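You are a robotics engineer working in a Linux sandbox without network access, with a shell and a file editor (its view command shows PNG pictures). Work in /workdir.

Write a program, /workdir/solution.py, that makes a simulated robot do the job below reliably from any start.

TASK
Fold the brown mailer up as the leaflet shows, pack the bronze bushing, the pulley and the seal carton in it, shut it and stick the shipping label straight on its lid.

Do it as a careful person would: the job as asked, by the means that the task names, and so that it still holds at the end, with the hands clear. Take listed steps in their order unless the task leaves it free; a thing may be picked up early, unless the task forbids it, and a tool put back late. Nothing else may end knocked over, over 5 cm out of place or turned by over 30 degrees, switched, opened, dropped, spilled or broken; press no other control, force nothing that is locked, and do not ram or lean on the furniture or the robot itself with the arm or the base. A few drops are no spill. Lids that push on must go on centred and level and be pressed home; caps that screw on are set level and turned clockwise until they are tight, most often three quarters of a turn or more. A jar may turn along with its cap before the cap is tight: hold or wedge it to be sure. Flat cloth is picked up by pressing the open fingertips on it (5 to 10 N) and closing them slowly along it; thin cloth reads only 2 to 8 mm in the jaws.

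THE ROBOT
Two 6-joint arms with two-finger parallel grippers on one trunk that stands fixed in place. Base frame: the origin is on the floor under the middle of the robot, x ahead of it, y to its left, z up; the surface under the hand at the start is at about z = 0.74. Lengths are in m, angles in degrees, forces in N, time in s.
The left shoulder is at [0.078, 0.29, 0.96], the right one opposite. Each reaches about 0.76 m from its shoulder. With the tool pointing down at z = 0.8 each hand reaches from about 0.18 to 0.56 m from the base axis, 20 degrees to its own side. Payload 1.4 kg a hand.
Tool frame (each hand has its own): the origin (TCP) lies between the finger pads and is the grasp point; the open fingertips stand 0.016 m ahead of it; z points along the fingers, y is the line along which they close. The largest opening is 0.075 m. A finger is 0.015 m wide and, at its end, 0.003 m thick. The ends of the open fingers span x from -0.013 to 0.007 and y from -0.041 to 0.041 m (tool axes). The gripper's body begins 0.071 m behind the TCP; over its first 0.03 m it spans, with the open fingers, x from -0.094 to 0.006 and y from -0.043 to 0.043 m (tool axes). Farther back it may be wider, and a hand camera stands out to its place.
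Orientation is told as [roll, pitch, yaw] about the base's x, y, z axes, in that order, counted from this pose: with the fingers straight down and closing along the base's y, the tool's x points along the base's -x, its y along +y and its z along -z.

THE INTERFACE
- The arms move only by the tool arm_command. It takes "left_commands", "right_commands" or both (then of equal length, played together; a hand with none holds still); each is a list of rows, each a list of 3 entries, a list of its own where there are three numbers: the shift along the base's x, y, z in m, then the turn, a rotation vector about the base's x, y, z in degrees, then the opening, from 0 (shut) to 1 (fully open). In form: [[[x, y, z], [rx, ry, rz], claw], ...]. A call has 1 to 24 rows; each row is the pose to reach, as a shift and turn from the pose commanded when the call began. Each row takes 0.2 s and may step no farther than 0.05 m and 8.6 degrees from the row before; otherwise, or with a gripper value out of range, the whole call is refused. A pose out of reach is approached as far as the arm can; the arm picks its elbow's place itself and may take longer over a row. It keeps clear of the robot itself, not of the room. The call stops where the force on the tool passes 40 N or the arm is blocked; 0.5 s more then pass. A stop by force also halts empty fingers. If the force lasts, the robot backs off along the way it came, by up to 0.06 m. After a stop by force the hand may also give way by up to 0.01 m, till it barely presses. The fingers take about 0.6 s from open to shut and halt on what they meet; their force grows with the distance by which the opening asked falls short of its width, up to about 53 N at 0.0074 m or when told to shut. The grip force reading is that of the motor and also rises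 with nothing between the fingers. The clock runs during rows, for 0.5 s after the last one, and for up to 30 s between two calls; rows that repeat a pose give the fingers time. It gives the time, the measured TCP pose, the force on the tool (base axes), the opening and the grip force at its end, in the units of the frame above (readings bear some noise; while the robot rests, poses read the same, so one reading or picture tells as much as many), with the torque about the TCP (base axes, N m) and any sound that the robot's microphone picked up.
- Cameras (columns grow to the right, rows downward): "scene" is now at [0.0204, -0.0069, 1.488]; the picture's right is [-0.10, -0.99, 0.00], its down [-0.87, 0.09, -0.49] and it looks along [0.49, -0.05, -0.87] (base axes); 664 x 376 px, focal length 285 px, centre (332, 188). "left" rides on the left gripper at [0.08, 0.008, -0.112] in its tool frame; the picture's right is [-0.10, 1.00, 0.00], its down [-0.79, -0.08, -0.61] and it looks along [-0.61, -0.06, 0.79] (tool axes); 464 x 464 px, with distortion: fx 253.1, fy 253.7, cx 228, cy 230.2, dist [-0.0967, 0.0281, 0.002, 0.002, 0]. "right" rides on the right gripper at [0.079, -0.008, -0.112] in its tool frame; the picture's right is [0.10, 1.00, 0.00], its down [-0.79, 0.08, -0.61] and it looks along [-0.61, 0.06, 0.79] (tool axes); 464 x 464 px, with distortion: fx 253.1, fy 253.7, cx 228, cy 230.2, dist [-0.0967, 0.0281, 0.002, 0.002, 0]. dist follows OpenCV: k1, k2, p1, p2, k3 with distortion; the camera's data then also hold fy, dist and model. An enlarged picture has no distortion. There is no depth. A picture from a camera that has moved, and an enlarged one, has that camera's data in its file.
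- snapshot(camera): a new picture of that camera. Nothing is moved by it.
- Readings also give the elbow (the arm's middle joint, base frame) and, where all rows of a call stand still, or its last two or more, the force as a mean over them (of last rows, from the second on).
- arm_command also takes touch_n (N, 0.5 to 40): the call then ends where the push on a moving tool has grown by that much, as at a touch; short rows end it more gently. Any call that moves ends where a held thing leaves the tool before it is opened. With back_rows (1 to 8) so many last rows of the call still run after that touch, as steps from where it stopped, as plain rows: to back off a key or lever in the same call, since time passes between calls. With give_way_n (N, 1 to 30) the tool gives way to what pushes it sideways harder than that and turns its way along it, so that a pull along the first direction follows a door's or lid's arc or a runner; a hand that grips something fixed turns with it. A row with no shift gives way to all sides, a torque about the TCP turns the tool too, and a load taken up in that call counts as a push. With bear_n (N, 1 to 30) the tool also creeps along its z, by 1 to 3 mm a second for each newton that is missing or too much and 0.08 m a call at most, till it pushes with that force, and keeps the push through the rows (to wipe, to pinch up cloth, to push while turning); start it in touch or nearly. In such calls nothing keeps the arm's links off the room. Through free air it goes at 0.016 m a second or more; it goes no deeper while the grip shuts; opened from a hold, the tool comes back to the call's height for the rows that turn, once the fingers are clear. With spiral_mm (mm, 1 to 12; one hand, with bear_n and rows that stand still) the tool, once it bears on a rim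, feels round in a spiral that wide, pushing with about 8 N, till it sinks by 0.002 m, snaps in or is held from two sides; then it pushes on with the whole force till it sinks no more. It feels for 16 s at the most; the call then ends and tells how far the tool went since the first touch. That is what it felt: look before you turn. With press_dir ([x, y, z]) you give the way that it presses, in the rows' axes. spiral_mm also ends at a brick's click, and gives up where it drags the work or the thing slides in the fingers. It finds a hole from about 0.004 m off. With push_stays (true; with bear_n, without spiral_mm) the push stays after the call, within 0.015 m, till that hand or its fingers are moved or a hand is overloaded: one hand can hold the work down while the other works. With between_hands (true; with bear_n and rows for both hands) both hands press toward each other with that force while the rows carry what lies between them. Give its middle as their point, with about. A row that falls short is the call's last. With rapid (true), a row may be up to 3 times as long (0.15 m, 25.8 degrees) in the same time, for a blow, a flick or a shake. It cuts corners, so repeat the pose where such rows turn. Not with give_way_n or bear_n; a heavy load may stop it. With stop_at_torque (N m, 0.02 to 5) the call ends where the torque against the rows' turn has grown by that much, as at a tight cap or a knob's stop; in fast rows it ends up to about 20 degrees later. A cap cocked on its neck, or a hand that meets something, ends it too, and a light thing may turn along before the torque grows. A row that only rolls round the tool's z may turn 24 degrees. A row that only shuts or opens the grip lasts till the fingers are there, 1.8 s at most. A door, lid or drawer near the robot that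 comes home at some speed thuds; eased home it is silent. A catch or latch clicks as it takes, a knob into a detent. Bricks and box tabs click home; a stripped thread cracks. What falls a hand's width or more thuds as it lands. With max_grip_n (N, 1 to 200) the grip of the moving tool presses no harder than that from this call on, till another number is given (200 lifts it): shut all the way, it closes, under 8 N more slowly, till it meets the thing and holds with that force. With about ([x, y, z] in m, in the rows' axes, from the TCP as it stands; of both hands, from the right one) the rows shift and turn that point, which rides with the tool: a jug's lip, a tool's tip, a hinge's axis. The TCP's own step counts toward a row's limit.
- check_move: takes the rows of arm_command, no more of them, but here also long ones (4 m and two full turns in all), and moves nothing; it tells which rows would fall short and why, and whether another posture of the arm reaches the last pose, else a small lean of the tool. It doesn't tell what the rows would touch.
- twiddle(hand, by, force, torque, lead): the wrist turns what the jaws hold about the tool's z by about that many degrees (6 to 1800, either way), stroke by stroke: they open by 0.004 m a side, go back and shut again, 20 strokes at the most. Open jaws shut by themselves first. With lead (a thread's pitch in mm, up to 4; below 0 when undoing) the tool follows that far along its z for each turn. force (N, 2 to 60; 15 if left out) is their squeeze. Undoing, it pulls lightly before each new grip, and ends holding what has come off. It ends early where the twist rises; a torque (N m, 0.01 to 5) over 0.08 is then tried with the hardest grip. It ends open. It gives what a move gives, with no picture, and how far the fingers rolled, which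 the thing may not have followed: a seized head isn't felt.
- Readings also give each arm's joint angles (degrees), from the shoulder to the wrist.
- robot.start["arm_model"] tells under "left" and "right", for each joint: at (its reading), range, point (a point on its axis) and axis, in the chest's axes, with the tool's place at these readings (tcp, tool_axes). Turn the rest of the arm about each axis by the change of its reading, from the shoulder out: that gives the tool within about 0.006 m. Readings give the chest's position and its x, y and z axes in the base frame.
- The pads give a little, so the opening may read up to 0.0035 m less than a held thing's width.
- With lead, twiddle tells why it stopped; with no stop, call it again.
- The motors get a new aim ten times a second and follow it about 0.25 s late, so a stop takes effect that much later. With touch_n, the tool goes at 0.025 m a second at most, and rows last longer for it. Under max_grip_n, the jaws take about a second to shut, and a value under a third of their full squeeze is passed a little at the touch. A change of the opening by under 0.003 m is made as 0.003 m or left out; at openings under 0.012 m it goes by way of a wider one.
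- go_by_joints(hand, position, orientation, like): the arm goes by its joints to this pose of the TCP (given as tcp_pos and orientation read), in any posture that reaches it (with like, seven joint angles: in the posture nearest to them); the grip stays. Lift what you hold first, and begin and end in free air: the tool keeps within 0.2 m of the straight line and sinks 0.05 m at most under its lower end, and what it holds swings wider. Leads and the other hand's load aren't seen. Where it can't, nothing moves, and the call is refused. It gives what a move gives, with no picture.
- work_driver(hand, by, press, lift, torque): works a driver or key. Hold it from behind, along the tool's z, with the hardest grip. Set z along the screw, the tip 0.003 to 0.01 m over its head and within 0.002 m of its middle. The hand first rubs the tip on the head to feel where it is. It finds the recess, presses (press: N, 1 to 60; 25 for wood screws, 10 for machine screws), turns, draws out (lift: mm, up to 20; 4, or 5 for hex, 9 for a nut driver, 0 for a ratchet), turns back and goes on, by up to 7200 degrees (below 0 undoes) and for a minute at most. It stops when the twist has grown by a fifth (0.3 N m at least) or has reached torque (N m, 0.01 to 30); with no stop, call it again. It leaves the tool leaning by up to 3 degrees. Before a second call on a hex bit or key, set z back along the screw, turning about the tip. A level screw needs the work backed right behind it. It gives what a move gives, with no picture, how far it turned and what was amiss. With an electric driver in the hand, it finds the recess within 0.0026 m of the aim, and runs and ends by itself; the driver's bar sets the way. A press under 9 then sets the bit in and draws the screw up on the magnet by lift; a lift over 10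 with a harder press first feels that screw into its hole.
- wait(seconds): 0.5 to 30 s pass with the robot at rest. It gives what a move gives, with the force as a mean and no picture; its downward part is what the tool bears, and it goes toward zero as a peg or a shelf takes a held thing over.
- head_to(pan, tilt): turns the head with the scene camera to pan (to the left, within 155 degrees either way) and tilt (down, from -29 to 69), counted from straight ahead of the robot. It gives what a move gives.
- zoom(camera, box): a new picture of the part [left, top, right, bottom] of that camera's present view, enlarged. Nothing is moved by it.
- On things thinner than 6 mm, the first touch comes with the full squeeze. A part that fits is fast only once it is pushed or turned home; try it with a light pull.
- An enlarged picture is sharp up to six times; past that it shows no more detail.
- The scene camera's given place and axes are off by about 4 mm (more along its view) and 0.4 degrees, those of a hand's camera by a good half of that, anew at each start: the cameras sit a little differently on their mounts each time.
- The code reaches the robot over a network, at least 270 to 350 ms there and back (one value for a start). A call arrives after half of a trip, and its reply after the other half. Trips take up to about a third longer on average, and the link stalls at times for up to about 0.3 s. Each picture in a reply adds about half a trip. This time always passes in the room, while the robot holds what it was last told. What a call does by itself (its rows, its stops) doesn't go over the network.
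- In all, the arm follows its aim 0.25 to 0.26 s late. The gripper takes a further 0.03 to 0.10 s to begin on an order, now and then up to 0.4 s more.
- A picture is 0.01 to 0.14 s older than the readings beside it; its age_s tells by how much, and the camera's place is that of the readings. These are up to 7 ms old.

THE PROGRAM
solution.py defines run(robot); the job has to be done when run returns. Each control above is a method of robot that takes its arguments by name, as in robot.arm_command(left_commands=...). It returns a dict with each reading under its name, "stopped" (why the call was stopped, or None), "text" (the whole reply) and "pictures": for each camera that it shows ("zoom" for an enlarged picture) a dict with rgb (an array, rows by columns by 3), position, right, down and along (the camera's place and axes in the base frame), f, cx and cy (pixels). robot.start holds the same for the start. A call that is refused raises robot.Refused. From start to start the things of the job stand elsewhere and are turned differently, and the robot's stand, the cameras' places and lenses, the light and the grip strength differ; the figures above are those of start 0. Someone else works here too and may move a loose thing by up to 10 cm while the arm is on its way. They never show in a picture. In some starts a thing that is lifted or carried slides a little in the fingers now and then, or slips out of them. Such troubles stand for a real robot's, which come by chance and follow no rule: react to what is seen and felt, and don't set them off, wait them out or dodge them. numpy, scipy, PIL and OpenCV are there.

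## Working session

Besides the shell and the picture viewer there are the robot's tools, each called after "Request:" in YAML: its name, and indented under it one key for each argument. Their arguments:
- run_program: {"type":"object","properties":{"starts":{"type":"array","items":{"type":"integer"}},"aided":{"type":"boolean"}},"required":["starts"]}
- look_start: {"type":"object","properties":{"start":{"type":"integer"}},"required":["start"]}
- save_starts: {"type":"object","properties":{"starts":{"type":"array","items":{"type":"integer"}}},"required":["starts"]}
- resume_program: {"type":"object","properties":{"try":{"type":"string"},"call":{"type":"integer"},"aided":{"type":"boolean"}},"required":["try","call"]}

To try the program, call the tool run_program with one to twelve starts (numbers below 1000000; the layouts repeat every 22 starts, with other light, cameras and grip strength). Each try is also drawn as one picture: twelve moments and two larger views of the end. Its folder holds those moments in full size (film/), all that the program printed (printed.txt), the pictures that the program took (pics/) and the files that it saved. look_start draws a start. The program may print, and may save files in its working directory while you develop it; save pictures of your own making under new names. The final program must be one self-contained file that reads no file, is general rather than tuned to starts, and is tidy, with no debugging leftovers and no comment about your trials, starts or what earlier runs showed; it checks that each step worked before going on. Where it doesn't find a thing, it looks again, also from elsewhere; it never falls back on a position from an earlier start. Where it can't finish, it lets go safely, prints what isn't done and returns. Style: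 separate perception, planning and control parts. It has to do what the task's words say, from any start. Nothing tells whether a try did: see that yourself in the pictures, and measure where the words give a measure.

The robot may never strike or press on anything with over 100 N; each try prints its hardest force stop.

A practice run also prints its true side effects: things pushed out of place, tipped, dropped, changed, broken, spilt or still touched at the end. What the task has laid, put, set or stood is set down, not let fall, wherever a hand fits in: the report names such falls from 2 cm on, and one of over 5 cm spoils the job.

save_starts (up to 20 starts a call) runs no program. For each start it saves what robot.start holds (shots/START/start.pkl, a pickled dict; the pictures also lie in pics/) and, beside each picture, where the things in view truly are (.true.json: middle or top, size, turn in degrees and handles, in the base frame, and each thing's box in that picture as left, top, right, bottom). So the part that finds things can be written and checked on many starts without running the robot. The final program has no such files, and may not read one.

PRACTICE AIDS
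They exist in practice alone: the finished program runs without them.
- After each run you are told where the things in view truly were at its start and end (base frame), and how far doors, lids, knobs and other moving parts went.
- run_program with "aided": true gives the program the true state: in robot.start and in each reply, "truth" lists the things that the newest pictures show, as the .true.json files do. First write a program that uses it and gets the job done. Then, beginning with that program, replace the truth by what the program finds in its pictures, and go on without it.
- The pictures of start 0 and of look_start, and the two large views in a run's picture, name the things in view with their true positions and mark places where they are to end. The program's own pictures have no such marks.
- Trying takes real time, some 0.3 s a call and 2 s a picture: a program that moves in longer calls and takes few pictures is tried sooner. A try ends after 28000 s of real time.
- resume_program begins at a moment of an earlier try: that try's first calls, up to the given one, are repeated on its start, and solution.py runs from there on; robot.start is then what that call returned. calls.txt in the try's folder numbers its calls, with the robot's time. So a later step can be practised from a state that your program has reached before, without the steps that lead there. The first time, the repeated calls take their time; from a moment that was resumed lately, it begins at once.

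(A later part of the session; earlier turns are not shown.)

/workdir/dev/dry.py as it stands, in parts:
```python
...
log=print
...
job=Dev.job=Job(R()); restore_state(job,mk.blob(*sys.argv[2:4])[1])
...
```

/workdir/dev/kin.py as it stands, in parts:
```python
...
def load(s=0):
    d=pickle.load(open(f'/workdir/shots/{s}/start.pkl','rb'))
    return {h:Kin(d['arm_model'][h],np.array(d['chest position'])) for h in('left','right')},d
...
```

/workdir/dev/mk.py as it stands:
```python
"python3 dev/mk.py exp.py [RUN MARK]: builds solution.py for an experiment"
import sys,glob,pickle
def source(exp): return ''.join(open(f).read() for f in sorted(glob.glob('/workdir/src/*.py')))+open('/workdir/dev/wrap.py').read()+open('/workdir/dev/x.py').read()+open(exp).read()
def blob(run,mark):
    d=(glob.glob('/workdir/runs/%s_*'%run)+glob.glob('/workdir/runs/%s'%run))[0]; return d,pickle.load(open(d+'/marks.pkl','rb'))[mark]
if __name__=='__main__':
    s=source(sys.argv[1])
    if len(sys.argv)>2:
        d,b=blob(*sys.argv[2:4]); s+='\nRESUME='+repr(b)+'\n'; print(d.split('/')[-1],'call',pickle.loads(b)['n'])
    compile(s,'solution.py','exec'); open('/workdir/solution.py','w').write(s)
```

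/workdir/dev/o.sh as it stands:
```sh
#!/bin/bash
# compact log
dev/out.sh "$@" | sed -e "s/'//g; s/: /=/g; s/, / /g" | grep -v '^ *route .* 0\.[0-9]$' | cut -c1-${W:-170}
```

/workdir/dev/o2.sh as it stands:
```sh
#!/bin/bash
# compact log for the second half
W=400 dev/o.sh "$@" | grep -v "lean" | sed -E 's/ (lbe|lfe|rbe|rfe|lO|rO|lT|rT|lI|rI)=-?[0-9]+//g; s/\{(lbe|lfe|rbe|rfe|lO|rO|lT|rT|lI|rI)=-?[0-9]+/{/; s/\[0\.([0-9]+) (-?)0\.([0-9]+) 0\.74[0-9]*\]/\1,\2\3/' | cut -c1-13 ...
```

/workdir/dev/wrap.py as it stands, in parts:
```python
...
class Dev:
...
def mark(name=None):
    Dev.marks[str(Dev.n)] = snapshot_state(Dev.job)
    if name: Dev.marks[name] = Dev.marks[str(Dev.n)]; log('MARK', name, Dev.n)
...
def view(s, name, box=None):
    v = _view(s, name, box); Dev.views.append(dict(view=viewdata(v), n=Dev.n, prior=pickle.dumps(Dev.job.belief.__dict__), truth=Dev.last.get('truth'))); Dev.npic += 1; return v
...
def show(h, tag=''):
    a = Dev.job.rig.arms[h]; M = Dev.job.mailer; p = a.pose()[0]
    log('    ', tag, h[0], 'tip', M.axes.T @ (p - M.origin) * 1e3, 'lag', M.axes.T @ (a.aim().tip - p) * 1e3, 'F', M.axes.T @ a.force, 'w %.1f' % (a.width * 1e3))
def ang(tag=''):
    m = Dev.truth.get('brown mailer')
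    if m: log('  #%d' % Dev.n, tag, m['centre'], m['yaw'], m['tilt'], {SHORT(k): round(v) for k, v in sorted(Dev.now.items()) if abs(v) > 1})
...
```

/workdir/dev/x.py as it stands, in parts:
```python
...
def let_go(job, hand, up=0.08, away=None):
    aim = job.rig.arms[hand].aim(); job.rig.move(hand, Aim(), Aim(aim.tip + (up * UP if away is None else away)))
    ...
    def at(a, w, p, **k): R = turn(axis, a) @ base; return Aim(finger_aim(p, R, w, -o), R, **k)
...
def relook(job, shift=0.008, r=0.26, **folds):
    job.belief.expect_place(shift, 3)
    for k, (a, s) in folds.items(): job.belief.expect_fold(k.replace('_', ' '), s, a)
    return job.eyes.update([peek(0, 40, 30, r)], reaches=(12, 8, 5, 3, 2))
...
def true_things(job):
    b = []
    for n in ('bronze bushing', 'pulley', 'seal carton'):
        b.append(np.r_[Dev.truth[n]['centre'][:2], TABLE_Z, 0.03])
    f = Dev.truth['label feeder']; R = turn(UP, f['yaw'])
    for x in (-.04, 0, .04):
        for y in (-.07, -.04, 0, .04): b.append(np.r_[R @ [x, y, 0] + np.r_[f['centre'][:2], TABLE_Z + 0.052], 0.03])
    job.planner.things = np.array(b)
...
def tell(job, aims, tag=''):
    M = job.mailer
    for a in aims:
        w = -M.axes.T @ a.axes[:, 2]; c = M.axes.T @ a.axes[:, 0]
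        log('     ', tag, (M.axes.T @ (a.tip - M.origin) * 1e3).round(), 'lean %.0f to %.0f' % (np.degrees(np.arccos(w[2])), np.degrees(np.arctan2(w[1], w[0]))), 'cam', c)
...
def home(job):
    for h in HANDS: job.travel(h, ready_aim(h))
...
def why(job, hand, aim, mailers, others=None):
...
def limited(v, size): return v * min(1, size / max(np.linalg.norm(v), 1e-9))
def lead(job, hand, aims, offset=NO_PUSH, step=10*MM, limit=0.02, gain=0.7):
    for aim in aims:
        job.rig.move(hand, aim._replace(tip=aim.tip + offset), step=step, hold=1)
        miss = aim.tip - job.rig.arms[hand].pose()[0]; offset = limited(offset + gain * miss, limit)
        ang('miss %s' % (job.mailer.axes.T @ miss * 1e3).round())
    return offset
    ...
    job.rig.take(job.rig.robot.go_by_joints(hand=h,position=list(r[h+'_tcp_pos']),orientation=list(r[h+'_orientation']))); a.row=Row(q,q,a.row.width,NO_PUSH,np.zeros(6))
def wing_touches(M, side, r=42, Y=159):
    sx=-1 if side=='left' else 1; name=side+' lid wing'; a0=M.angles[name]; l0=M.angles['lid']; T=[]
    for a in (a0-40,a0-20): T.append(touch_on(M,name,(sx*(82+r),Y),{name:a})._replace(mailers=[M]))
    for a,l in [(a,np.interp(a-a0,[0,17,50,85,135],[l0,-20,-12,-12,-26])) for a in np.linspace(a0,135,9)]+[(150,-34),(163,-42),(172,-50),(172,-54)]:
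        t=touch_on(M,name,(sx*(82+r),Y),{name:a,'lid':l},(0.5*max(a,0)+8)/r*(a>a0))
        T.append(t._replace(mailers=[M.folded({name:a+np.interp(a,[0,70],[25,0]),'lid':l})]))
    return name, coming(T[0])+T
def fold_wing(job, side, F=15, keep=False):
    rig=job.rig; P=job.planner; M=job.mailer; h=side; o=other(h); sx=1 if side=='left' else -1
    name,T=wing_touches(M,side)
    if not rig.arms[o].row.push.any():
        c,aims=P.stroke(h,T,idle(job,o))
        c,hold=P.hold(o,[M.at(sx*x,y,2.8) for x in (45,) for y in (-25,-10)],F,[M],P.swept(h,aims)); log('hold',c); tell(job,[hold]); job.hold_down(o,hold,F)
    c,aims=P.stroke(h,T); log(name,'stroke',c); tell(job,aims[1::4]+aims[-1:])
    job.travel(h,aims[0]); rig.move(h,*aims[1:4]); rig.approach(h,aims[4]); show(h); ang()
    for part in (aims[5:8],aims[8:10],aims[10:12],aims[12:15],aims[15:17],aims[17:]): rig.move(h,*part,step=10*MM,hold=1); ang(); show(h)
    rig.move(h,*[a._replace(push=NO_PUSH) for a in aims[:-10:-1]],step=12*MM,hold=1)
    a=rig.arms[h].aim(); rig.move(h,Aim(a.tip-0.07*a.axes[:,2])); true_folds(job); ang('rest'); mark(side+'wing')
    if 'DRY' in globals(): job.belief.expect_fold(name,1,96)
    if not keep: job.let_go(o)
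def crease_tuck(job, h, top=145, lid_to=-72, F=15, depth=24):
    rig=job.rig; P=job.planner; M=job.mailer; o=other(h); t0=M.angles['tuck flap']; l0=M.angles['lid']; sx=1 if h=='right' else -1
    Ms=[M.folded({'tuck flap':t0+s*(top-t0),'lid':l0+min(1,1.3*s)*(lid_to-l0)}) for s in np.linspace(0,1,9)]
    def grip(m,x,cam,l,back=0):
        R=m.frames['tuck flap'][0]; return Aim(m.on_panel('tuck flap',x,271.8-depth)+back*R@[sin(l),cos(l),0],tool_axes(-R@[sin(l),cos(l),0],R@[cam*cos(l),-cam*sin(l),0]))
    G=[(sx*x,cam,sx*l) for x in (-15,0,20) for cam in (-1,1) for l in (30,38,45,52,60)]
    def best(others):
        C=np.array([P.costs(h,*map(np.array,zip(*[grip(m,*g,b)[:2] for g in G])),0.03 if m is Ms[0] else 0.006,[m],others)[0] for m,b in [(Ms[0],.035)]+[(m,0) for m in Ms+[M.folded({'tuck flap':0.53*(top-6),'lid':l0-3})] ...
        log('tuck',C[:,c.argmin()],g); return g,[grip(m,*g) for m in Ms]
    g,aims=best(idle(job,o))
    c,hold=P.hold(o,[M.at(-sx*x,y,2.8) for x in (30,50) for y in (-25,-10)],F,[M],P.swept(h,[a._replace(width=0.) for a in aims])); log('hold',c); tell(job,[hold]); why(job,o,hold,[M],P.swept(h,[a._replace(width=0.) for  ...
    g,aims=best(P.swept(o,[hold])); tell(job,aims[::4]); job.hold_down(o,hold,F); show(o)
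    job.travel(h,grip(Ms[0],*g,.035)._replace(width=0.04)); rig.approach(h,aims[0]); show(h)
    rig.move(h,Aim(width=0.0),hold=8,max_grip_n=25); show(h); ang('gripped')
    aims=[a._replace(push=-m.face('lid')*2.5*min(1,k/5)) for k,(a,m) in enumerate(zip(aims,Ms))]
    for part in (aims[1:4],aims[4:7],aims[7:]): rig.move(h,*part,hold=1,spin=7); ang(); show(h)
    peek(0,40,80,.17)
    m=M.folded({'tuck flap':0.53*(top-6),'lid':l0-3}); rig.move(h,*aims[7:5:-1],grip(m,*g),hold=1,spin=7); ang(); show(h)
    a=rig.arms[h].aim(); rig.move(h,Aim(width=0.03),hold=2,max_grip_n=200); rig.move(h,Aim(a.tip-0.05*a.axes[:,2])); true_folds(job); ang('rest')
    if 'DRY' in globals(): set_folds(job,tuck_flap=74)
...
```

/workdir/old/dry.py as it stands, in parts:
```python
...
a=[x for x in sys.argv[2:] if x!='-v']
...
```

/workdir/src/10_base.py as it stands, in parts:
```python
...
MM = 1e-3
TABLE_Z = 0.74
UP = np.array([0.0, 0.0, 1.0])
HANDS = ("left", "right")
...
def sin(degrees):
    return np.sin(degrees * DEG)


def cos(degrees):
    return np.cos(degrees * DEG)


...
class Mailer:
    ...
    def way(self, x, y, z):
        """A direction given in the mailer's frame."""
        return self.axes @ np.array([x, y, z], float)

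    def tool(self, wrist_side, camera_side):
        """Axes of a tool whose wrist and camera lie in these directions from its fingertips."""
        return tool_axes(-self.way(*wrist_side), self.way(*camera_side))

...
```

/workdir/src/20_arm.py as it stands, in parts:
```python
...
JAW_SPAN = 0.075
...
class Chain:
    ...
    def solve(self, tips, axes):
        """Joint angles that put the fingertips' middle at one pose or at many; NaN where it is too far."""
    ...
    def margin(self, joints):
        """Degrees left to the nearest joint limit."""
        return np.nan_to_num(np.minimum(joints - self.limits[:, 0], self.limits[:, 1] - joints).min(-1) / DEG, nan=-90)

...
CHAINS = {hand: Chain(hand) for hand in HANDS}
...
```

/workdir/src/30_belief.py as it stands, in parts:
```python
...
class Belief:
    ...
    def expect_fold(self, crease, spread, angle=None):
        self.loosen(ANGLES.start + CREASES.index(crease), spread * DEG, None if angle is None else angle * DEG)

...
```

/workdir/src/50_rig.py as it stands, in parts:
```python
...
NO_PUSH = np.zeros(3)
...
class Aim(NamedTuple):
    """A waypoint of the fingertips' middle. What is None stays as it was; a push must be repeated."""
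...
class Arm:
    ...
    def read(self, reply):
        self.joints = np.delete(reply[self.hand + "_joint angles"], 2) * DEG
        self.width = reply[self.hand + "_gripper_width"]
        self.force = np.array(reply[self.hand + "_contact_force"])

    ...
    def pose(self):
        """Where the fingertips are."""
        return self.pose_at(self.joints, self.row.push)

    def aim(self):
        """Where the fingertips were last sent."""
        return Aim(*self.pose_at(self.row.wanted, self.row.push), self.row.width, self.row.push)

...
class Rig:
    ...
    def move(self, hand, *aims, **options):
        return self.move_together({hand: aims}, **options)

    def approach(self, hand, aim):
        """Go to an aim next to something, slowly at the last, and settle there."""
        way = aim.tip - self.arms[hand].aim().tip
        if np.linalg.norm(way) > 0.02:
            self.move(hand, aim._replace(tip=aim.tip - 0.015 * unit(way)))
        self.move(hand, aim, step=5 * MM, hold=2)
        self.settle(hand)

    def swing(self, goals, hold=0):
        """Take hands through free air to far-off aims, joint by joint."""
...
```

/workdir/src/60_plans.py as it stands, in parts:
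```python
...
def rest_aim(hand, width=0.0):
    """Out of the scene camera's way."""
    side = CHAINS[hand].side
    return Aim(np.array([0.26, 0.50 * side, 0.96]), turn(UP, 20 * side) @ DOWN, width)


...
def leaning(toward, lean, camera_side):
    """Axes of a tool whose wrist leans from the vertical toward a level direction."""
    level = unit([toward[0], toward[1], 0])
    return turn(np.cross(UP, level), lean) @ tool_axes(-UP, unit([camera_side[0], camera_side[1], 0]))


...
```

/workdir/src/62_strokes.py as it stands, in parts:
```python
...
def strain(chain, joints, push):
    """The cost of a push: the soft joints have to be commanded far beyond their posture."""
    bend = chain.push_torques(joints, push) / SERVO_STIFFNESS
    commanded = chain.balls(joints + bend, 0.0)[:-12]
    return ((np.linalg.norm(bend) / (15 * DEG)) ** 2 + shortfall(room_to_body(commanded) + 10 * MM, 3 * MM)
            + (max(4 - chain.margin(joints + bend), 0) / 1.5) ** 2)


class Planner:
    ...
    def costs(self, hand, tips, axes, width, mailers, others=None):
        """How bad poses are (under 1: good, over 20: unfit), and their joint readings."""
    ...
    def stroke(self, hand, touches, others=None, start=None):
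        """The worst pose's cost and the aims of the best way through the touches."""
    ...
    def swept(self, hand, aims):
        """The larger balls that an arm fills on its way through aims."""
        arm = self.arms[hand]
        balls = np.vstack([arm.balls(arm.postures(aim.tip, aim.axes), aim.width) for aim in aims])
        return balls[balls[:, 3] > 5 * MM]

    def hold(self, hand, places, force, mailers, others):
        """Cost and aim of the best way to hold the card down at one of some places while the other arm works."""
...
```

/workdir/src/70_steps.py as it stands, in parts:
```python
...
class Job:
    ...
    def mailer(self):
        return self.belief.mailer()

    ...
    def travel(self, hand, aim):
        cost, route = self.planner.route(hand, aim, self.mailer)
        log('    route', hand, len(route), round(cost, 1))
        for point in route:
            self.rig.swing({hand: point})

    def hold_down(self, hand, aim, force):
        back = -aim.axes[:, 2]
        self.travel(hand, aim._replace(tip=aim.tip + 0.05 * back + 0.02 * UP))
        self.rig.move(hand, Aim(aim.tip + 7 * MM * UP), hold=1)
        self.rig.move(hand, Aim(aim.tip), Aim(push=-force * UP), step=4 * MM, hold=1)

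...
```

```bash
cd /workdir; cat >> dev/x.py <<'E'
def plan_wall_grip(job, h, mailers, others, F=10):
    M=job.mailer; sx=1 if h=='right' else -1
    G=[(sx*x,cam,sx*l,fw) for x in (28,45) for cam in (-1,1) for l in (0,12,24,36) for fw in (0,)]
    tips=np.array([M.at(x,-51.7,40) for x,*_ in G]); A=np.array([M.tool((sin(l),0,cos(l)),(cam,0,0)) for _,cam,l,_ in G])
    c,q=job.planner.costs(h,tips,A,0.03,mailers,others); c=c+[strain(CHAINS[h],j,-F*UP) if v<100 else 0 for v,j in zip(c,q)]
    k=c.argmin(); log('grip',round(c[k],1),G[k]); return c[k],Aim(tips[k],A[k],0.004)
def grip_wall(job, h, aim, F=10):
    rig=job.rig
    job.travel(h,Aim(aim.tip-0.05*aim.axes[:,2],aim.axes,0.04)); rig.approach(h,aim._replace(width=0.04))
    rig.move(h,Aim(width=0.0),hold=8,max_grip_n=30); show(h); rig.move(h,Aim(push=-F*UP),hold=1); show(h); ang('gripped')
def release(job,h,width=0.04):
    rig=job.rig; a=rig.arms[h].aim(); rig.move(h,Aim()); rig.move(h,Aim(width=width),hold=2,max_grip_n=200); rig.move(h,Aim(a.tip-0.06*a.axes[:,2]))
E
python3 - <<'E'
s=open('dev/x.py').read()
s=s.replace("""c,hold=P.hold(o,[M.at(-sx*x,y,2.8) for x in (30,50) for y in (-25,-10)],F,[M],P.swept(h,[a._replace(width=0.) for a in aims])); log('hold',c); tell(job,[hold]); why(job,o,hold,[M],P.swept(h,[a._replace(width=0.) for a in aims]))
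    g,aims=best(P.swept(o,[hold])); tell(job,aims[::4]); job.hold_down(o,hold,F); show(o)""",
"""c,hold=plan_wall_grip(job,o,[M],P.swept(h,[a._replace(width=0.) for a in aims])); tell(job,[hold])
    g,aims=best(P.swept(o,[hold])); tell(job,aims[::4]); grip_wall(job,o,hold)""")
s=s.replace("""        c,hold=P.hold(o,[M.at(sx*x,y,2.8) for x in (45,) for y in (-25,-10)],F,[M],P.swept(h,aims)); log('hold',c); tell(job,[hold]); job.hold_down(o,hold,F)
    c,aims=P.stroke(h,T); log(name,'stroke',c); tell(job,aims[1::4]+aims[-1:])""","""        c,hold=plan_wall_grip(job,o,[M],P.swept(h,aims)); tell(job,[hold]); grip_wall(job,o,hold)
    c,aims=P.stroke(h,T); log(name,'stroke',c); tell(job,aims[1::4]+aims[-1:])""")
s=s.replace("""    if 'DRY' in globals(): job.belief.expect_fold(name,1,96)
    if not keep: job.let_go(o)""","""    if 'DRY' in globals(): job.belief.expect_fold(name,1,96)
    if not keep: release(job,o)""")
open('dev/x.py','w').write(s)
E
cat > dev/e29.py <<'E'
def exp(job):
    true_things(job)
    crease_tuck(job,'left',top=138); mark('tuck'); job.rig.move('left',Aim(width=0.0))
    fold_wing(job,'left'); home(job); relook(job); mark('wingL')
    fold_wing(job,'right'); home(job); relook(job); mark('wings')
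E
time python3 dev/dry.py dev/e29.py 070 shifted; python3 -c "
import json
for t in json.load(open('shots/5/pics/000_scene.true.json'))['things']: print(t)
" | cut -c1-400 | grep -v 'mailer ' 
```

```text
tuck [0.2 0.2 0.9 0.9 0.9 0.9 0.9 1.  1.  1.1 1. ] (0, -1, -45)
grip 14.1 (45, 1, 36, 0)
       [ 45. -52.  40.] lean 36 to -0 cam [ 0.8 -0.  -0.6]
tuck [0.6 0.2 0.9 0.9 0.9 0.9 0.9 1.  1.  1.1 1. ] (-20, -1, -45)
       [-20. 104. 185.] lean 46 to 170 cam [-0.7 -0.1 -0.7]
       [-20. 121. 151.] lean 49 to -159 cam [-0.7  0.3 -0.7]
       [-20. 114. 110.] lean 74 to -137 cam [-0.7  0.7 -0.3]
    route right 1 0.1
    route left 1 0.2
   ! 369 ['left'] 5 rows gap 29 margin 17 low 92 [array([ 30. ,  35.1, 145.9, -70.6,  73.8, -77. ])]
   ! 370 ['left'] 9 rows gap 30 margin 27 low 102 [array([ 28.6,   5.1, 132.4,  -6.7,  66.4, -64.9])]
left lid wing stroke 0.13662177352882748
       [-146.   95.  124.] lean 42 to -170 cam [ 0.6 -0.6  0.5]
       [-125.   91.   95.] lean 42 to -170 cam [ 0.6 -0.6  0.5]
       [-114.   32.  112.] lean 34 to -157 cam [ 0.7 -0.6  0.3]
       [-69.  32. 116.] lean 34 to -157 cam [ 0.7 -0.6  0.3]
       [-39.  76.  99.] lean 34 to -157 cam [ 0.7 -0.6  0.3]
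       [-39.  79.  97.] lean 34 to -157 cam [ 0.7 -0.6  0.3]
    route left 1 0.2
    route left 1 0.1
    route right 1 0.1
grip 0.1 (-45, -1, -24, 0)
       [-45. -52.  40.] lean 24 to -180 cam [-0.9  0.  -0.4]
    route left 1 0.0
right lid wing stroke 0.16581226552841824
       [144. 101. 124.] lean 39 to 0 cam [-0.6 -0.6  0.5]
       [124.  92.  94.] lean 39 to 0 cam [-0.6 -0.6  0.5]
       [113.  33. 111.] lean 39 to 0 cam [-0.6 -0.6  0.5]
       [ 68.  31. 116.] lean 39 to 0 cam [-0.6 -0.6  0.5]
       [39. 76. 99.] lean 35 to -20 cam [-0.7 -0.6  0.3]
       [39. 79. 97.] lean 35 to -20 cam [-0.7 -0.6  0.3]
    route right 1 0.1
    route left 1 0.0
    route right 1 0.1
ok 410
{'name': 'brown mailer', 'centre': [0.353, 0.16, 0.741], 'size': [0.186, 0.103, 0.003], 'yaw': -91.0, 'tilt': 0, 'foot_top_z': [0.74, 0.743], 'box': [270, 197, 335, 237]}
{'name': 'bronze bushing', 'centre': [0.293, 0.471, 0.749], 'size': [0.039, 0.039, 0.018], 'yaw': 61.0, 'tilt': 0, 'foot_top_z': [0.74, 0.758], 'box': [197, 211, 210, 223]}
{'name': 'pulley', 'centre': [0.457, 0.446, 0.748], 'size': [0.042, 0.042, 0.017], 'yaw': 45.0, 'tilt': 0, 'foot_top_z': [0.74, 0.757], 'box': [223, 168, 236, 182]}
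{'name': 'seal carton', 'centre': [0.604, 0.357, 0.748], 'size': [0.05, 0.04, 0.017], 'yaw': 109.0, 'tilt': 0, 'foot_top_z': [0.74, 0.757], 'box': [261, 141, 275, 153]}
{'name': 'shipping label', 'centre': [0.375, -0.267, 0.815], 'size': [0.076, 0.07, 0.0], 'yaw': -94.0, 'tilt': 0, 'foot_top_z': [0.815, 0.816], 'box': [436, 209, 464, 237]}
{'name': 'label feeder', 'centre': [0.423, -0.27, 0.777], 'size': [0.12, 0.118, 0.075], 'yaw': -94.0, 'tilt': 0, 'foot_top_z': [0.74, 0.815], 'box': [421, 188, 471, 238]}
real	0m5.955s
user	0m9.572s
sys	0m0.216s
```

```bash
cd /workdir; python3 dev/mk.py dev/e29.py 070 shifted
```

```text
070_start5 call 357
```

Request:
resume_program:
  try: "070_start5"
  call: 357
  aided: true

```text
start 5: the program ran to its end; ended at 1050 s after 68 calls; force stops 0; side effects: none; picture: runs/075_start5/film.png
truly, at the start (base frame, m): brown mailer middle [0.353, 0.16, 0.741], turned -91.0 degrees; bronze bushing middle [0.293, 0.471, 0.749], turned 61.0 degrees; brown mailer inside top [0.357, 0.16, 0.743], turned -91.0 degrees; pulley middle [0.457, 0.446, 0.748], turned 45.0 degrees; seal carton middle [0.604, 0.357, 0.748], turned 109.0 degrees; shipping label middle [0.375, -0.267, 0.815], turned -94.0 degrees; label feeder middle [0.423, -0.27, 0.777], turned -94.0 degrees; brown mailer left front ear middle [0.274, 0.275, 0.741], turned to -0.0 degrees (shut 90.0, open 0.0); brown mailer left outer wall middle [0.356, 0.285, 0.741], turned to -0.0 degrees (shut 90.0, open 0.0); brown mailer left wall top middle [0.357, 0.32, 0.741], turned to -0.0 degrees (shut 90.0, open 0.0); brown mailer left inner wall middle [0.358, 0.354, 0.741], turned to -0.0 degrees (shut 90.0, open 0.0); brown mailer front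 wall middle [0.27, 0.162, 0.741], turned to 0.0 degrees (shut 90.0, open 0.0); brown mailer left back ear middle [0.437, 0.271, 0.741], turned to 0.0 degrees (shut 90.0, open 0.0); brown mailer back wall middle [0.436, 0.158, 0.741], turned to -0.0 degrees (shut 90.0, open 0.0); brown mailer right front ear middle [0.269, 0.05, 0.741], turned to -0.0 degrees (shut 90.0, open 0.0); brown mailer left lid wing middle [0.52, 0.261, 0.741], turned to 0.0 degrees (shut 90.0, open 0.0)
truly, at the end (base frame, m): brown mailer middle [0.334, 0.034, 0.741], turned -90.0 degrees; bronze bushing middle [0.293, 0.471, 0.749], turned 61.0 degrees; brown mailer inside top [0.338, 0.034, 0.743], turned -90.0 degrees; pulley middle [0.457, 0.446, 0.748], turned 45.0 degrees; seal carton middle [0.604, 0.357, 0.748], turned 109.0 degrees; shipping label middle [0.375, -0.267, 0.815], turned -94.0 degrees; label feeder middle [0.423, -0.27, 0.777], turned -94.0 degrees; brown mailer left wall top middle [0.334, 0.124, 0.805], turned to 87.8 degrees (shut 90.0, open 0.0); brown mailer left lid wing middle [0.4, 0.115, 0.858], turned to 93.0 degrees (shut 90.0, open 0.0); brown mailer left outer wall middle [0.334, 0.127, 0.773], turned to 89.6 degrees (shut 90.0, open 0.0); brown mailer left inner wall middle [0.334, 0.12, 0.774], turned to 91.5 degrees (shut 90.0, open 0.0); brown mailer right lid wing middle [0.419, -0.071, 0.842], turned to -1.4 degrees (shut 90.0, open 0.0); brown mailer right wall top middle [0.334, -0.056, 0.805], turned to 84.1 degrees (shut 90.0, open 0.0); brown mailer tuck flap middle [0.435, 0.034, 0.905], turned to 72.5 degrees (shut 90.0, open 0.0); brown mailer right outer wall middle [0.334, -0.06, 0.773], turned to 89.6 degrees (shut 90.0, open 0.0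); brown mailer right inner wall middle [0.334, -0.053, 0.775], turned to 95.2 degrees (shut 90.0, open 0.0)
truly, parts that move: brown mailer left front ear turns from 90 (shut) to 0 (open) degrees: -0 at the start, -0 to -0 on the way, -0 at the end; brown mailer left outer wall turns from 90 (shut) to 0 (open) degrees: -0 at the start, -0 to 89.6 on the way, 89.6 at the end; brown mailer left wall top turns from 90 (shut) to 0 (open) degrees: -0 at the start, -0 to 87.8 on the way, 87.8 at the end; brown mailer left inner wall turns from 90 (shut) to 0 (open) degrees: -0 at the start, -0 to 91.5 on the way, 91.5 at the end; brown mailer front wall turns from 90 (shut) to 0 (open) degrees: 0 at the start, 0 to 91 on the way, 89.8 at the end; brown mailer left back ear turns from 90 (shut) to 0 (open) degrees: 0 at the start, 0 to 0 on the way, 0 at the end; brown mailer back wall turns from 90 (shut) to 0 (open) degrees: -0 at the start, -0 to 91.2 on the way, 89.2 at the end; brown mailer right front ear turns from 90 (shut) to 0 (open) degrees: -0 at the start, -0 to -0 on the way, -0 at the end
```

```bash
cd /workdir; dev/o2.sh 4 400 | tail -70
```

```text
tuck [0.2 0.2 0.9 0.9 0.9 0.9 0.9 1. 1. 1.1 1. ] (0 -1 -45)
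grip 14.1 (45 1 36 0)
tuck [0.6 0.2 0.9 0.9 0.9 0.9 0.9 1. 1. 1.1 1. ] (-20 -1 -45)
 r tip [ 50.7 -54.9 33.4] lag [-5.7 3.2 6.6] F [ 0.6 -0.7 1.1] w 2.5
 r tip [ 50.5 -52.5 34.5] lag [-5.5 0.8 5.5] F [ 2.4 -1.1 14.8] w 2.5
 #365 gripped 335,032 -90.0 0 {bw=90 fw=90 l=-28}
 l tip [-21.4 104.9 186. ] lag [ 1.3 -1.2 -0.9] F [0.3 0.8 0.2] w 40.1
 l tip [-19.4 103.9 186.8] lag [-0.6 -0.2 -1.8] F [-1.7 -0.3 1.8] w 2.3
 #372 gripped 335,032 -90.0 0 {bw=90 fw=90 lW=1 l=-30 tf=20}
 #373 335,032 -90.0 0 {bw=88 fw=90 lW=1 l=-46 tf=61}
 l tip [-20.6 118.4 166.3] lag [ 0.5 -0.6 -4.3] F [0.9 2.3 2.5] w 2.5
 #374 335,032 -90.0 0 {bw=86 fw=90 lW=1 l=-67 tf=108}
 l tip [-19.9 125.7 126.5] lag [-0.1 -2.1 -1.7] F [-0.7 -0.5 4.3] w 2.5
 #375 335,032 -90.0 0 {bw=87 fw=90 lW=1 l=-68 tf=138}
 l tip [-20.3 114.5 112. ] lag [ 0.3 -0.5 -2.2] F [0.3 0.1 4.7] w 2.3
 #377 335,032 -90.0 0 {bw=90 fw=91 lW=1 l=-33 tf=73}
 l tip [-21.2 82.6 176.6] lag [ 1.1 -1.1 -1. ] F [1.9 2.8 0. ] w 2.3
 #379 rest 335,032 -90.0 0 {bw=90 fw=91 lW=1 l=-33 tf=72}
MARK tuck 379
left lid wing stroke 0.23486301893798073
 l tip [-116.3 104.6 86.3] lag [ 0.7 -0.7 -0.6] F [-0.8 -0.2 2.4] w 0.0
 #384 335,032 -90.0 0 {bw=90 fw=91 lW=1 l=-33}
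 #385 335,032 -90.0 0 {bw=91 fw=91 lW=11 l=-24}
 l tip [-130.3 65.3 107. ] lag [ 3.9 -3. 2. ] F [-1.6 3.9 -0.7] w 0.0
 #386 335,032 -90.0 0 {bw=91 fw=91 lW=42 l=-22}
 l tip [-118.2 38.9 114.4] lag [ 4. -4.6 -1.9] F [-2.8 2.9 0.3] w 0.0
 #387 335,032 -90.0 0 {bw=91 fw=91 lW=74 l=-23}
 l tip [-96.1 25.2 112.1] lag [ 2.8 -2.6 1.1] F [-2.7 3.5 -0.8] w 0.0
 #388 335,032 -90.0 0 {fw=91 lW=124 l=-38 tf=72}
 l tip [-58.2 46.4 116.2] lag [ 2.1 -4.1 -0.5] F [-3.3 -3.3 1.3] w 0.0
 #389 335,032 -90.0 0 {bw=88 fw=91 lW=155 l=-49 tf=72}
 l tip [-45.5 69.4 103.4] lag [ 4.4 -1.9 2.7] F [-1.8 -5. 1.1] w 0.0
 #390 335,032 -90.0 0 {bw=88 fw=91 lW=172 l=-56 tf=72}
 l tip [-42.8 79.5 92.7] lag [4.2 1. 4. ] F [-2.2 -5.4 2.5] w 0.0
 #392 rest 335,032 -90.0 0 {bw=89 fw=91 lW=93 l=-38}
MARK leftwing 392
 #398 pic1 scene fit 0.73 [343.7 34.5] -90.0 {fw=91 bw=90 l=-38 tf=72 lW=91}
MARK wingL 398
grip 0.1 (-45 -1 -24 0)
 l tip [-45.4 -51.9 39. ] lag [0.4 0.2 1. ] F [-1.1 0.2 3.5] w 2.7
 l tip [-46.2 -50.8 39.3] lag [ 1.2 -0.9 0.7] F [-1.4 -1.7 13.5] w 2.7
 #405 gripped 334,034 -90.0 0 {bw=89 fw=90 lW=93 l=-38}
right lid wing stroke 0.4035082361681635
 r tip [112.5 106.8 80.6] lag [1.9 0.7 0.6] F [-0.3 -2.3 0.8] w 0.0
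 #411 334,034 -90.0 0 {bw=89 fw=90 l=-38}
 #412 334,034 -90.0 1 {bw=91 fw=91 lW=93}
 r tip [133.2 57.9 98.7] lag [-7.6 5. 8.5] F [ 0.5 3. -0.7] w 0.0
 #413 334,034 -90.0 1 {bw=91 fw=90 lW=93}
 r tip [119.1 28.2 103.8] lag [-5.6 6.5 7.2] F [ 0.5 3. -0.8] w 0.0
 #414 334,034 -90.0 1 {bw=91 fw=90 l=-30}
 r tip [ 95.8 16.9 107.2] lag [-3. 5.4 4.8] F [ 0.4 3.1 -1.1] w 0.0
 #415 334,034 -90.0 0 {fw=90 l=-33 tf=72}
 r tip [ 58.5 42.4 112.2] lag [-3.8 -1.2 4.3] F [ 2.3 -2.3 1.4] w 0.0
 #416 334,034 -90.0 0 {bw=90 fw=90 l=-38 rW=-1 tf=72}
 r tip [49.3 69. 97.5] lag [-8.3 -1.5 8.8] F [ 2.3 -3. 2.3] w 0.0
 #417 334,034 -90.0 0 {bw=89 fw=90 l=-53 rW=-1 tf=72}
 r tip [47.8 80. 88.5] lag [-9.2 0.3 8.3] F [ 0.9 -3. 2.6] w 0.0
 #419 rest 334,034 -90.0 0 {bw=89 fw=90 lW=93 l=-39 rW=-1}
MARK rightwing 419
 #425 pic2 scene fit 0.69 [344.4 34.3] -89.9 {fw=91 bw=90 l=-39 tf=72 lW=93 rW=-1}
MARK wings 425
calls 425 real 234 s
/workdir/runs/075_start5 4
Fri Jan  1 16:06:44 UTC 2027
```

View /workdir/tmp/a.png

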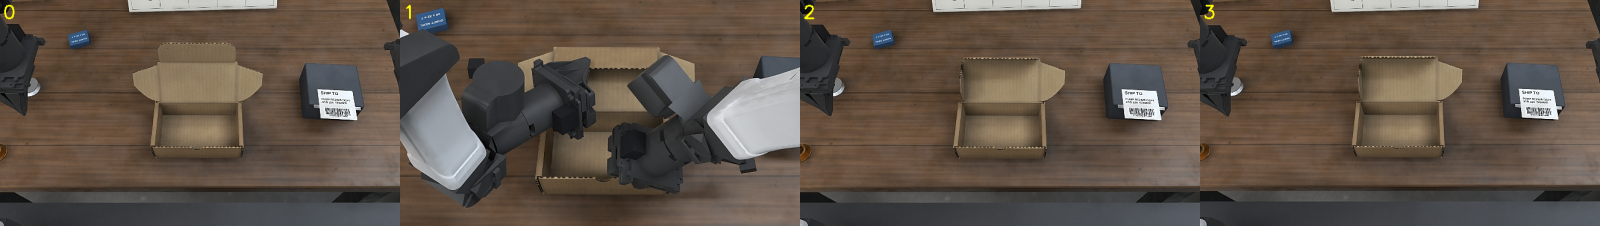

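```bash
cd /workdir
cat > dev/reach_items.py <<'E'
import sys,json,glob; sys.path.insert(0,'/workdir/dev')
exec(''.join(open(f).read() for f in sorted(glob.glob('/workdir/src/*.py'))))
np.set_printoptions(suppress=True,precision=2,linewidth=200)
for s in range(22):
    T={t['name']:t for f in ('scene','left','right') for t in json.load(open('/workdir/shots/%d/pics/000_%s.true.json'%(s,f)))['things']}
    m=T['brown mailer']; out='%2d box %.2f %.2f %4.0f |'%(s,*m['centre'][:2],m['yaw'])
    for n in ('bronze bushing','pulley','seal carton'):
        if n not in T: out+=' ----'; continue
        t=T[n]; p=np.r_[t['centre'][:2],TABLE_Z+.006]; best=None
        ways=np.arange(0,360,10) if n!='seal carton' else t['yaw']+np.array([0,90,180,270])
        for lean in range(0,61,5):
            A=np.array([leaning((cos(w),sin(w)),lean,(cos(w),sin(w))) for w in ways])
            ok=[h for h in HANDS if (CHAINS[h].margin(CHAINS[h].solve(np.tile(p,(len(A),1)),A))>8).any()]
            if ok: best=(lean,ok[0][0]); break
        out+=' %s %.2f %.2f %s |'%(n[:3],*p[:2],best)
    f=T.get('shipping label'); out+=' lab %.2f %.2f %.0f'%(*f['centre'][:2],f['yaw']) if f else ''
    print(out)
E
python3 dev/reach_items.py
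```

```text
 0 box 0.46 -0.07 -105 | bro 0.60 0.10 (25, 'l') | pul 0.30 0.22 (0, 'l') | sea 0.39 0.22 (0, 'l') | lab 0.40 -0.42 -96
 1 box 0.53 0.10  131 | bro 0.40 0.44 (0, 'l') | pul 0.41 0.34 (0, 'l') | sea 0.62 0.28 (20, 'l') | lab 0.57 -0.28 -113
 2 box 0.48 0.13  -74 | bro 0.45 0.38 (0, 'l') | pul 0.49 0.51 (0, 'l') | sea 0.61 0.48 (25, 'l') | lab 0.60 -0.25 -85
 3 box 0.34 -0.00 -105 | bro 0.55 0.39 (0, 'l') | pul 0.50 0.25 (0, 'l') | sea 0.42 0.38 (0, 'l') | lab 0.41 -0.38 -92
 4 box 0.36 0.10 -127 | bro 0.42 0.39 (0, 'l') | pul 0.60 0.33 (0, 'l') | sea 0.32 0.54 (0, 'l') | lab 0.51 -0.20 -69
 5 box 0.35 0.16  -91 | bro 0.29 0.47 (0, 'l') | pul 0.46 0.45 (0, 'l') | sea 0.60 0.36 (15, 'l') | lab 0.38 -0.27 -94
 6 box 0.55 0.02   80 | bro 0.34 0.26 (0, 'l') | pul 0.62 0.36 (20, 'l') | sea 0.44 0.25 (0, 'l') | lab 0.45 -0.39 -59
 7 box 0.38 -0.06  -75 | bro 0.51 0.30 (0, 'l') | pul 0.47 0.40 (0, 'l') | sea 0.59 0.16 (15, 'l') | lab 0.36 -0.34 -98
 8 box 0.40 0.04  -87 | bro 0.48 0.26 (0, 'l') | pul 0.33 0.37 (0, 'l') | sea 0.44 0.34 (0, 'l') | lab 0.41 -0.28 -88
 9 box 0.39 -0.02 -106 | bro 0.39 0.23 (0, 'l') | pul 0.39 0.33 (0, 'l') | sea 0.59 0.13 (20, 'l') | lab 0.58 -0.35 -116
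10 box 0.49 0.09  -76 | bro 0.47 0.48 (0, 'l') | pul 0.46 0.39 (0, 'l') | sea 0.57 0.32 (0, 'l') |
11 box 0.48 0.04  132 | bro 0.52 0.29 (0, 'l') | pul 0.55 0.41 (0, 'l') | sea 0.59 0.19 (0, 'l') | lab 0.45 -0.34 -124
12 box 0.36 -0.04  145 | bro 0.38 0.18 (0, 'l') | pul 0.43 0.25 (0, 'l') | sea 0.49 0.11 (0, 'l') | lab 0.38 -0.43 -58
13 box 0.47 -0.02 -102 | bro 0.62 0.34 (20, 'l') | pul 0.44 0.24 (0, 'l') | sea 0.60 0.23 (0, 'l') | lab 0.50 -0.42 -94
14 box 0.42 -0.04  -87 | bro 0.62 0.25 (20, 'l') | pul 0.39 0.33 (0, 'l') | sea 0.48 0.26 (0, 'l') | lab 0.51 -0.36 -93
15 box 0.46 0.14  -95 | bro 0.58 0.30 (0, 'l') | pul 0.74 0.27 (50, 'l') | sea 0.51 0.44 (0, 'l') | lab 0.41 -0.25 -114
16 box 0.43 0.01 -136 | bro 0.50 0.22 (0, 'l') | pul 0.42 0.30 (0, 'l') | sea 0.62 0.24 (20, 'l') | lab 0.61 -0.30 -93
17 box 0.35 0.07  -90 | bro 0.33 0.33 (0, 'l') | pul 0.62 0.29 (20, 'l') | sea 0.55 0.30 (0, 'l') | lab 0.57 -0.27 -58
18 box 0.45 0.02  -79 | bro 0.43 0.41 (0, 'l') | pul 0.53 0.36 (0, 'l') | sea 0.56 0.28 (0, 'l') | lab 0.59 -0.22 -109
19 box 0.49 0.12  126 | bro 0.37 0.44 (0, 'l') | pul 0.50 0.42 (0, 'l') | sea 0.69 0.35 (40, 'l') | lab 0.60 -0.14 -124
20 box 0.45 -0.02  -51 | bro 0.54 0.22 (0, 'l') | pul 0.55 0.33 (0, 'l') | sea 0.43 0.25 (0, 'l') | lab 0.48 -0.38 -94
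21 box 0.49 -0.15   26 | bro 0.51 0.26 (0, 'l') | pul 0.53 0.16 (0, 'l') | sea 0.31 0.34 (0, 'l') | lab 0.39 -0.38 -84
```

```bash
cd /workdir; python3 - <<'E'
s=open('dev/x.py').read()
s=s.replace("def wing_touches(M, side, r=42, Y=159):","def wing_touches(M, side, r=39, Y=168):")
s=s.replace("    for part in (aims[5:8],aims[8:10],aims[10:12],aims[12:15],aims[15:17],aims[17:]): rig.move(h,*part,step=10*MM,hold=1); ang(); show(h)",
"    follow(job,h,[aims[5:7],aims[7:8],aims[8:10],aims[10:12],aims[12:15],aims[15:17],aims[17:]])")
s+='''
def follow(job, hand, parts, offset=NO_PUSH, step=10*MM, limit=0.015, gain=0.7, **k):
    for part in parts:
        job.rig.move(hand, *[a._replace(tip=a.tip + offset) for a in part], step=step, hold=1, **k)
        miss = part[-1].tip - job.rig.arms[hand].pose()[0]; offset = limited(offset + gain * miss, limit)
        ang('miss %s' % (job.mailer.axes.T @ miss * 1e3).round())
    return offset
def true_item(name, off=(0.0095,0.001)):
    t=Dev.truth[name]; return np.r_[np.array(t['centre'][:2])+off, TABLE_Z], t['yaw']
def pack(job, name, slots, h='left'):
    rig=job.rig; P=job.planner; M=job.mailer; p,yaw=true_item(name); size={'bronze bushing':.039,'pulley':.042,'seal carton':.04}[name]; z=6*MM
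    P.things=P.things[np.linalg.norm(P.things[:,:2]-p[:2],axis=1)>0.02]
    ways=np.arange(0,360,15) if name!='seal carton' else yaw+np.array([0,180]); opts=[]
    for lean in (0,10,20,28,36):
        A=np.array([leaning((cos(w),sin(w)),lean,(cos(w),sin(w))) for w in ways])
        c1=P.costs(h,np.tile(p+z*UP,(len(A),1)),A,0.07,[M])[0]
        G=[(x,y,w) for x,y in slots for w in (0,180,-8,8,172,188)]
        B=np.array([leaning(M.way(cos(w),sin(w),0),lean,M.way(cos(w),sin(w),0)) for _,_,w in G]); T=np.array([M.at(x,y,2.8)+z*UP for x,y,_ in G])
        c2=P.costs(h,T,B,size+0.006,[M])[0]; opts.append((c1.min()+c2.min(),lean,c1.min(),ways[c1.argmin()],G[c2.argmin()],Aim(p+z*UP,A[c1.argmin()]),Aim(T[c2.argmin()],B[c2.argmin()])))
    for o in opts: log('   ',np.array(o[:4]),o[4])
    *_,slot,a,b=min(opts,key=lambda o:o[0])
    job.travel(h,Aim(a.tip+0.09*UP,a.axes,JAW_SPAN)); rig.move(h,Aim(),hold=2); rig.view(h)
    rig.approach(h,a._replace(tip=a.tip+0.012*UP)); rig.move(h,a,step=4*MM,hold=1); show(h)
    rig.move(h,Aim(width=0.0),hold=8,max_grip_n=10); show(h); w=rig.arms[h].width
    rig.move(h,Aim(a.tip+0.12*UP),hold=1); show(h); rig.view(h)
    job.travel(h,Aim(b.tip+0.09*UP,b.axes,0.0)); rig.approach(h,b._replace(tip=b.tip+0.06*UP)); show(h); rig.view(h)
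    rig.move(h,b._replace(tip=b.tip+0.01*UP),hold=1); show(h); rig.move(h,b,step=4*MM,hold=1); show(h); ang()
    rig.move(h,Aim(width=w+0.009),hold=2,max_grip_n=200); show(h); rig.move(h,Aim(b.tip+0.09*UP)); ang()
    t=Dev.truth[name]; m=Dev.truth['brown mailer']; log(name,t['centre'],t['yaw'],t['tilt'],M.axes.T@(np.array(t['centre'])-m['centre'])*1e3)
    P.things=np.vstack([P.things,np.r_[M.at(*slot[:2],2),0.012]]); return slot
'''
open('dev/x.py','w').write(s)
E
cat > dev/e30.py <<'E'
def exp(job):
    true_things(job)
    fold_wing(job,'right'); home(job); relook(job); mark('wings')
    job.rig.swing({'right':rest_aim('right')})
    pack(job,'pulley',[(x,y) for x in (52,) for y in (-4,0)]); mark('p1')
    pack(job,'seal carton',[(x,y) for x in (0,) for y in (-4,0)]); mark('p2')
    pack(job,'bronze bushing',[(x,y) for x in (-52,) for y in (-4,0)]); home(job); relook(job); mark('packed')
E
time python3 dev/dry.py dev/e30.py 075 wingL | grep -v lean
```

```text
grip 0.1 (-45, -1, -24, 0)
    route left 1 0.0
right lid wing stroke 0.8922842928933346
    route right 1 0.1
    route left 1 0.0
    route right 1 0.1
    [228.2   0.    0.   90. ] (52, -4, 180)
    [ 85.  10.   0. 105.] (52, -4, 180)
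    [ 20.2  20.    0.  105. ] (52, -4, 172)
    [ 23.2  28.    0.1 105. ] (52, -4, 172)
    [ 77.3  36.    0.1 150. ] (52, -4, 172)
    route left 1 0.0
    route left 2 0.0
pulley [0.457, 0.446, 0.748] 45.0 0 [-412.   124.1    7. ]
    [ inf   0.  inf 109.] (0, 0, 172)
    [ inf  10.  inf 109.] (0, 0, 188)
    [ inf  20.  inf 109.] (0, 0, 180)
    [ inf  28.  inf 109.] (0, 0, 180)
    [ inf  36.  inf 109.] (0, 0, 180)
    route left 1 infTraceback (most recent call last):
  File "/workdir/dev/dry.py", line 24, in <module>
    exp(job); print('ok',Dev.n)
    ~~~^^^^^
  File "solution.py", line 1817, in exp
  File "solution.py", line 1803, in pack
  File "solution.py", line 1348, in travel
  File "solution.py", line 951, in swing
Failure: the left hand cannot reach [0.6 0.4 0.8]

real	0m4.233s
user	0m6.582s
sys	0m0.203s
```

```bash
cd /workdir; python3 - <<'E'
s=open('dev/x.py').read()
a=s.index("    ways=np.arange(0,360,15) if name!='seal carton'"); b=s.index("    for o in opts: log(")
s=s[:a]+'''    opts=[]
    for lean in (0,12,20,28,36,44,50):
      for ways,size in ([(np.arange(0,360,15),size)] if name!='seal carton' else [(yaw+np.array([0,180]),.04),(yaw+np.array([90,270]),.05)]):
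        A=np.array([leaning((cos(w),sin(w)),lean,(cos(w),sin(w))) for w in ways])
        c1=P.costs(h,np.tile(p+z*UP,(len(A),1)),A,0.07,[M])[0]; c1=np.maximum(c1,P.costs(h,np.tile(p+0.08*UP,(len(A),1)),A,0.07,[M])[0])
        if c1.min()>100: continue
        G=[(x,y,w) for x,y in slots for w in range(0,360,10)]
        B=np.array([leaning(M.way(cos(w),sin(w),0),lean,M.way(cos(w),sin(w),0)) for _,_,w in G]); T=np.array([M.at(x,y,2.8)+z*UP for x,y,_ in G])
        c2=P.costs(h,T,B,size+0.004,[M])[0]; opts.append((c1.min()+c2.min(),lean,c1.min(),ways[c1.argmin()],G[c2.argmin()],Aim(p+z*UP,A[c1.argmin()]),Aim(T[c2.argmin()],B[c2.argmin()],size+.004)))
'''+s[b:]
s=s.replace("*_,slot,a,b=min(opts,key=lambda o:o[0])","*_,slot,a,b=min(opts,key=lambda o:o[0]); why(job,h,b,[M]); b=b._replace(width=None)")
open('dev/x.py','w').write(s)
E
cat > dev/e30.py <<'E'
def exp(job):
    true_things(job)
    fold_wing(job,'right'); home(job); relook(job); mark('wings')
    job.rig.swing({'right':rest_aim('right')})
    pack(job,'seal carton',[(x,y) for x in (0,) for y in (-12,-6,0,6,12)]); mark('p1')
    pack(job,'pulley',[(x,y) for x in (52,56) for y in (-12,-6,0,6,12)]); mark('p2')
    pack(job,'bronze bushing',[(x,y) for x in (-52,-56) for y in (-12,-6,0,6,12)]); home(job); relook(job); mark('packed')
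E
time python3 dev/dry.py dev/e30.py 075 wingL | grep -v lean
```

```text
grip 0.1 (-45, -1, -24, 0)
    route left 1 0.0
right lid wing stroke 0.8922842928933346
    route right 1 0.1
    route left 1 0.0
    route right 1 0.1
    [  0.4  20.    0.4 199. ] (0, -12, 270)
    [  0.1  28.    0.1 199. ] (0, 0, 270)
    [  0.2  36.    0.1 199. ] (0, 12, 270)
    [  6.   44.    0.1 199. ] (0, 12, 270)
    [ 32.5  50.    3.1 199. ] (0, 12, 200)
      why {'b': 6, 'fw': 8} margin 58 body 9 arm 316 table 9 [ 49.  34. 117.  14. 112.  46.]
    route left 1 0.0
    route left 2 0.1
seal carton [0.604, 0.357, 0.748] 109.0 0 [-322.9  271.1    7. ]
    [47.9  0.   0.  90. ] (52, -6, 340)
    [ 23.8  12.    0.  105. ] (52, -6, 330)
    [ 14.9  20.    0.  105. ] (52, -6, 170)
    [ 14.7  28.    0.1 105. ] (52, -6, 170)
    [  9.7  36.    0.1 150. ] (52, 12, 220)
    [ 25.2  44.    0.1 135. ] (52, 12, 250)
    [ 57.8  50.    3.1 120. ] (52, 12, 260)
      why {'b': 4, 'fw': -4, 'bw': 4, 'l': 4, 'rT': 3, 'rI': 2} margin 54 body 58 arm 324 table 7 [ 47.  35. 121.  -8.  89.  -2.]
    route left 3 0.1
    route left 2 0.1
pulley [0.457, 0.446, 0.748] 45.0 0 [-412.   124.1    7. ]
    [  0.2   0.    0.  105. ] (-56, 0, 180)
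    [  0.8  12.    0.  120. ] (-52, 0, 170)
    [ 13.  20.   0. 135.] (-52, -6, 190)
    [ 20.2  28.    0.1 120. ] (-52, 6, 320)
    [  7.4  36.    0.1 240. ] (-52, 12, 320)
    [ 21.8  44.    0.1 255. ] (-52, 12, 290)
    [ 52.3  50.    3.1 255. ] (-52, 12, 280)
      why {'fw': 4, 'bw': 7, 'l': 7, 'tf': 8} margin 47 body 116 arm 355 table 12 [ 42.  41. 102.  41.  91. -47.]
    route left 2 0.3
    route left 2 0.3
bronze bushing [0.293, 0.471, 0.749] 61.0 0 [-437.   -39.9    8. ]
    route left 1 0.0
    route right 1 0.2
ok 471
real	0m5.639s
user	0m8.064s
sys	0m0.196s
```

```bash
cd /workdir; sed -i 's/opts.append((c1.min()+c2.min(),lean,/opts.append((c1.min()+c2.min()+(lean\/12)**2,lean,/' dev/x.py; python3 dev/dry.py dev/e30.py 075 wingL | grep why; python3 dev/mk.py dev/e30.py 075 wingL
```

```text
      why {'b': 7, 'fw': 6} margin 63 body 9 arm 324 table 10 [ 47.  35. 112.  23. 106.  46.]
075_start5 call 398Traceback (most recent call last):
  File "/workdir/dev/dry.py", line 24, in <module>
    exp(job); print('ok',Dev.n)
    ~~~^^^^^
  File "solution.py", line 1818, in exp
  File "solution.py", line 1808, in pack
  File "solution.py", line 934, in move
  File "solution.py", line 929, in move_together
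  File "solution.py", line 819, in line
Failure: the left hand cannot reach [0.6 0.4 0.9]
```

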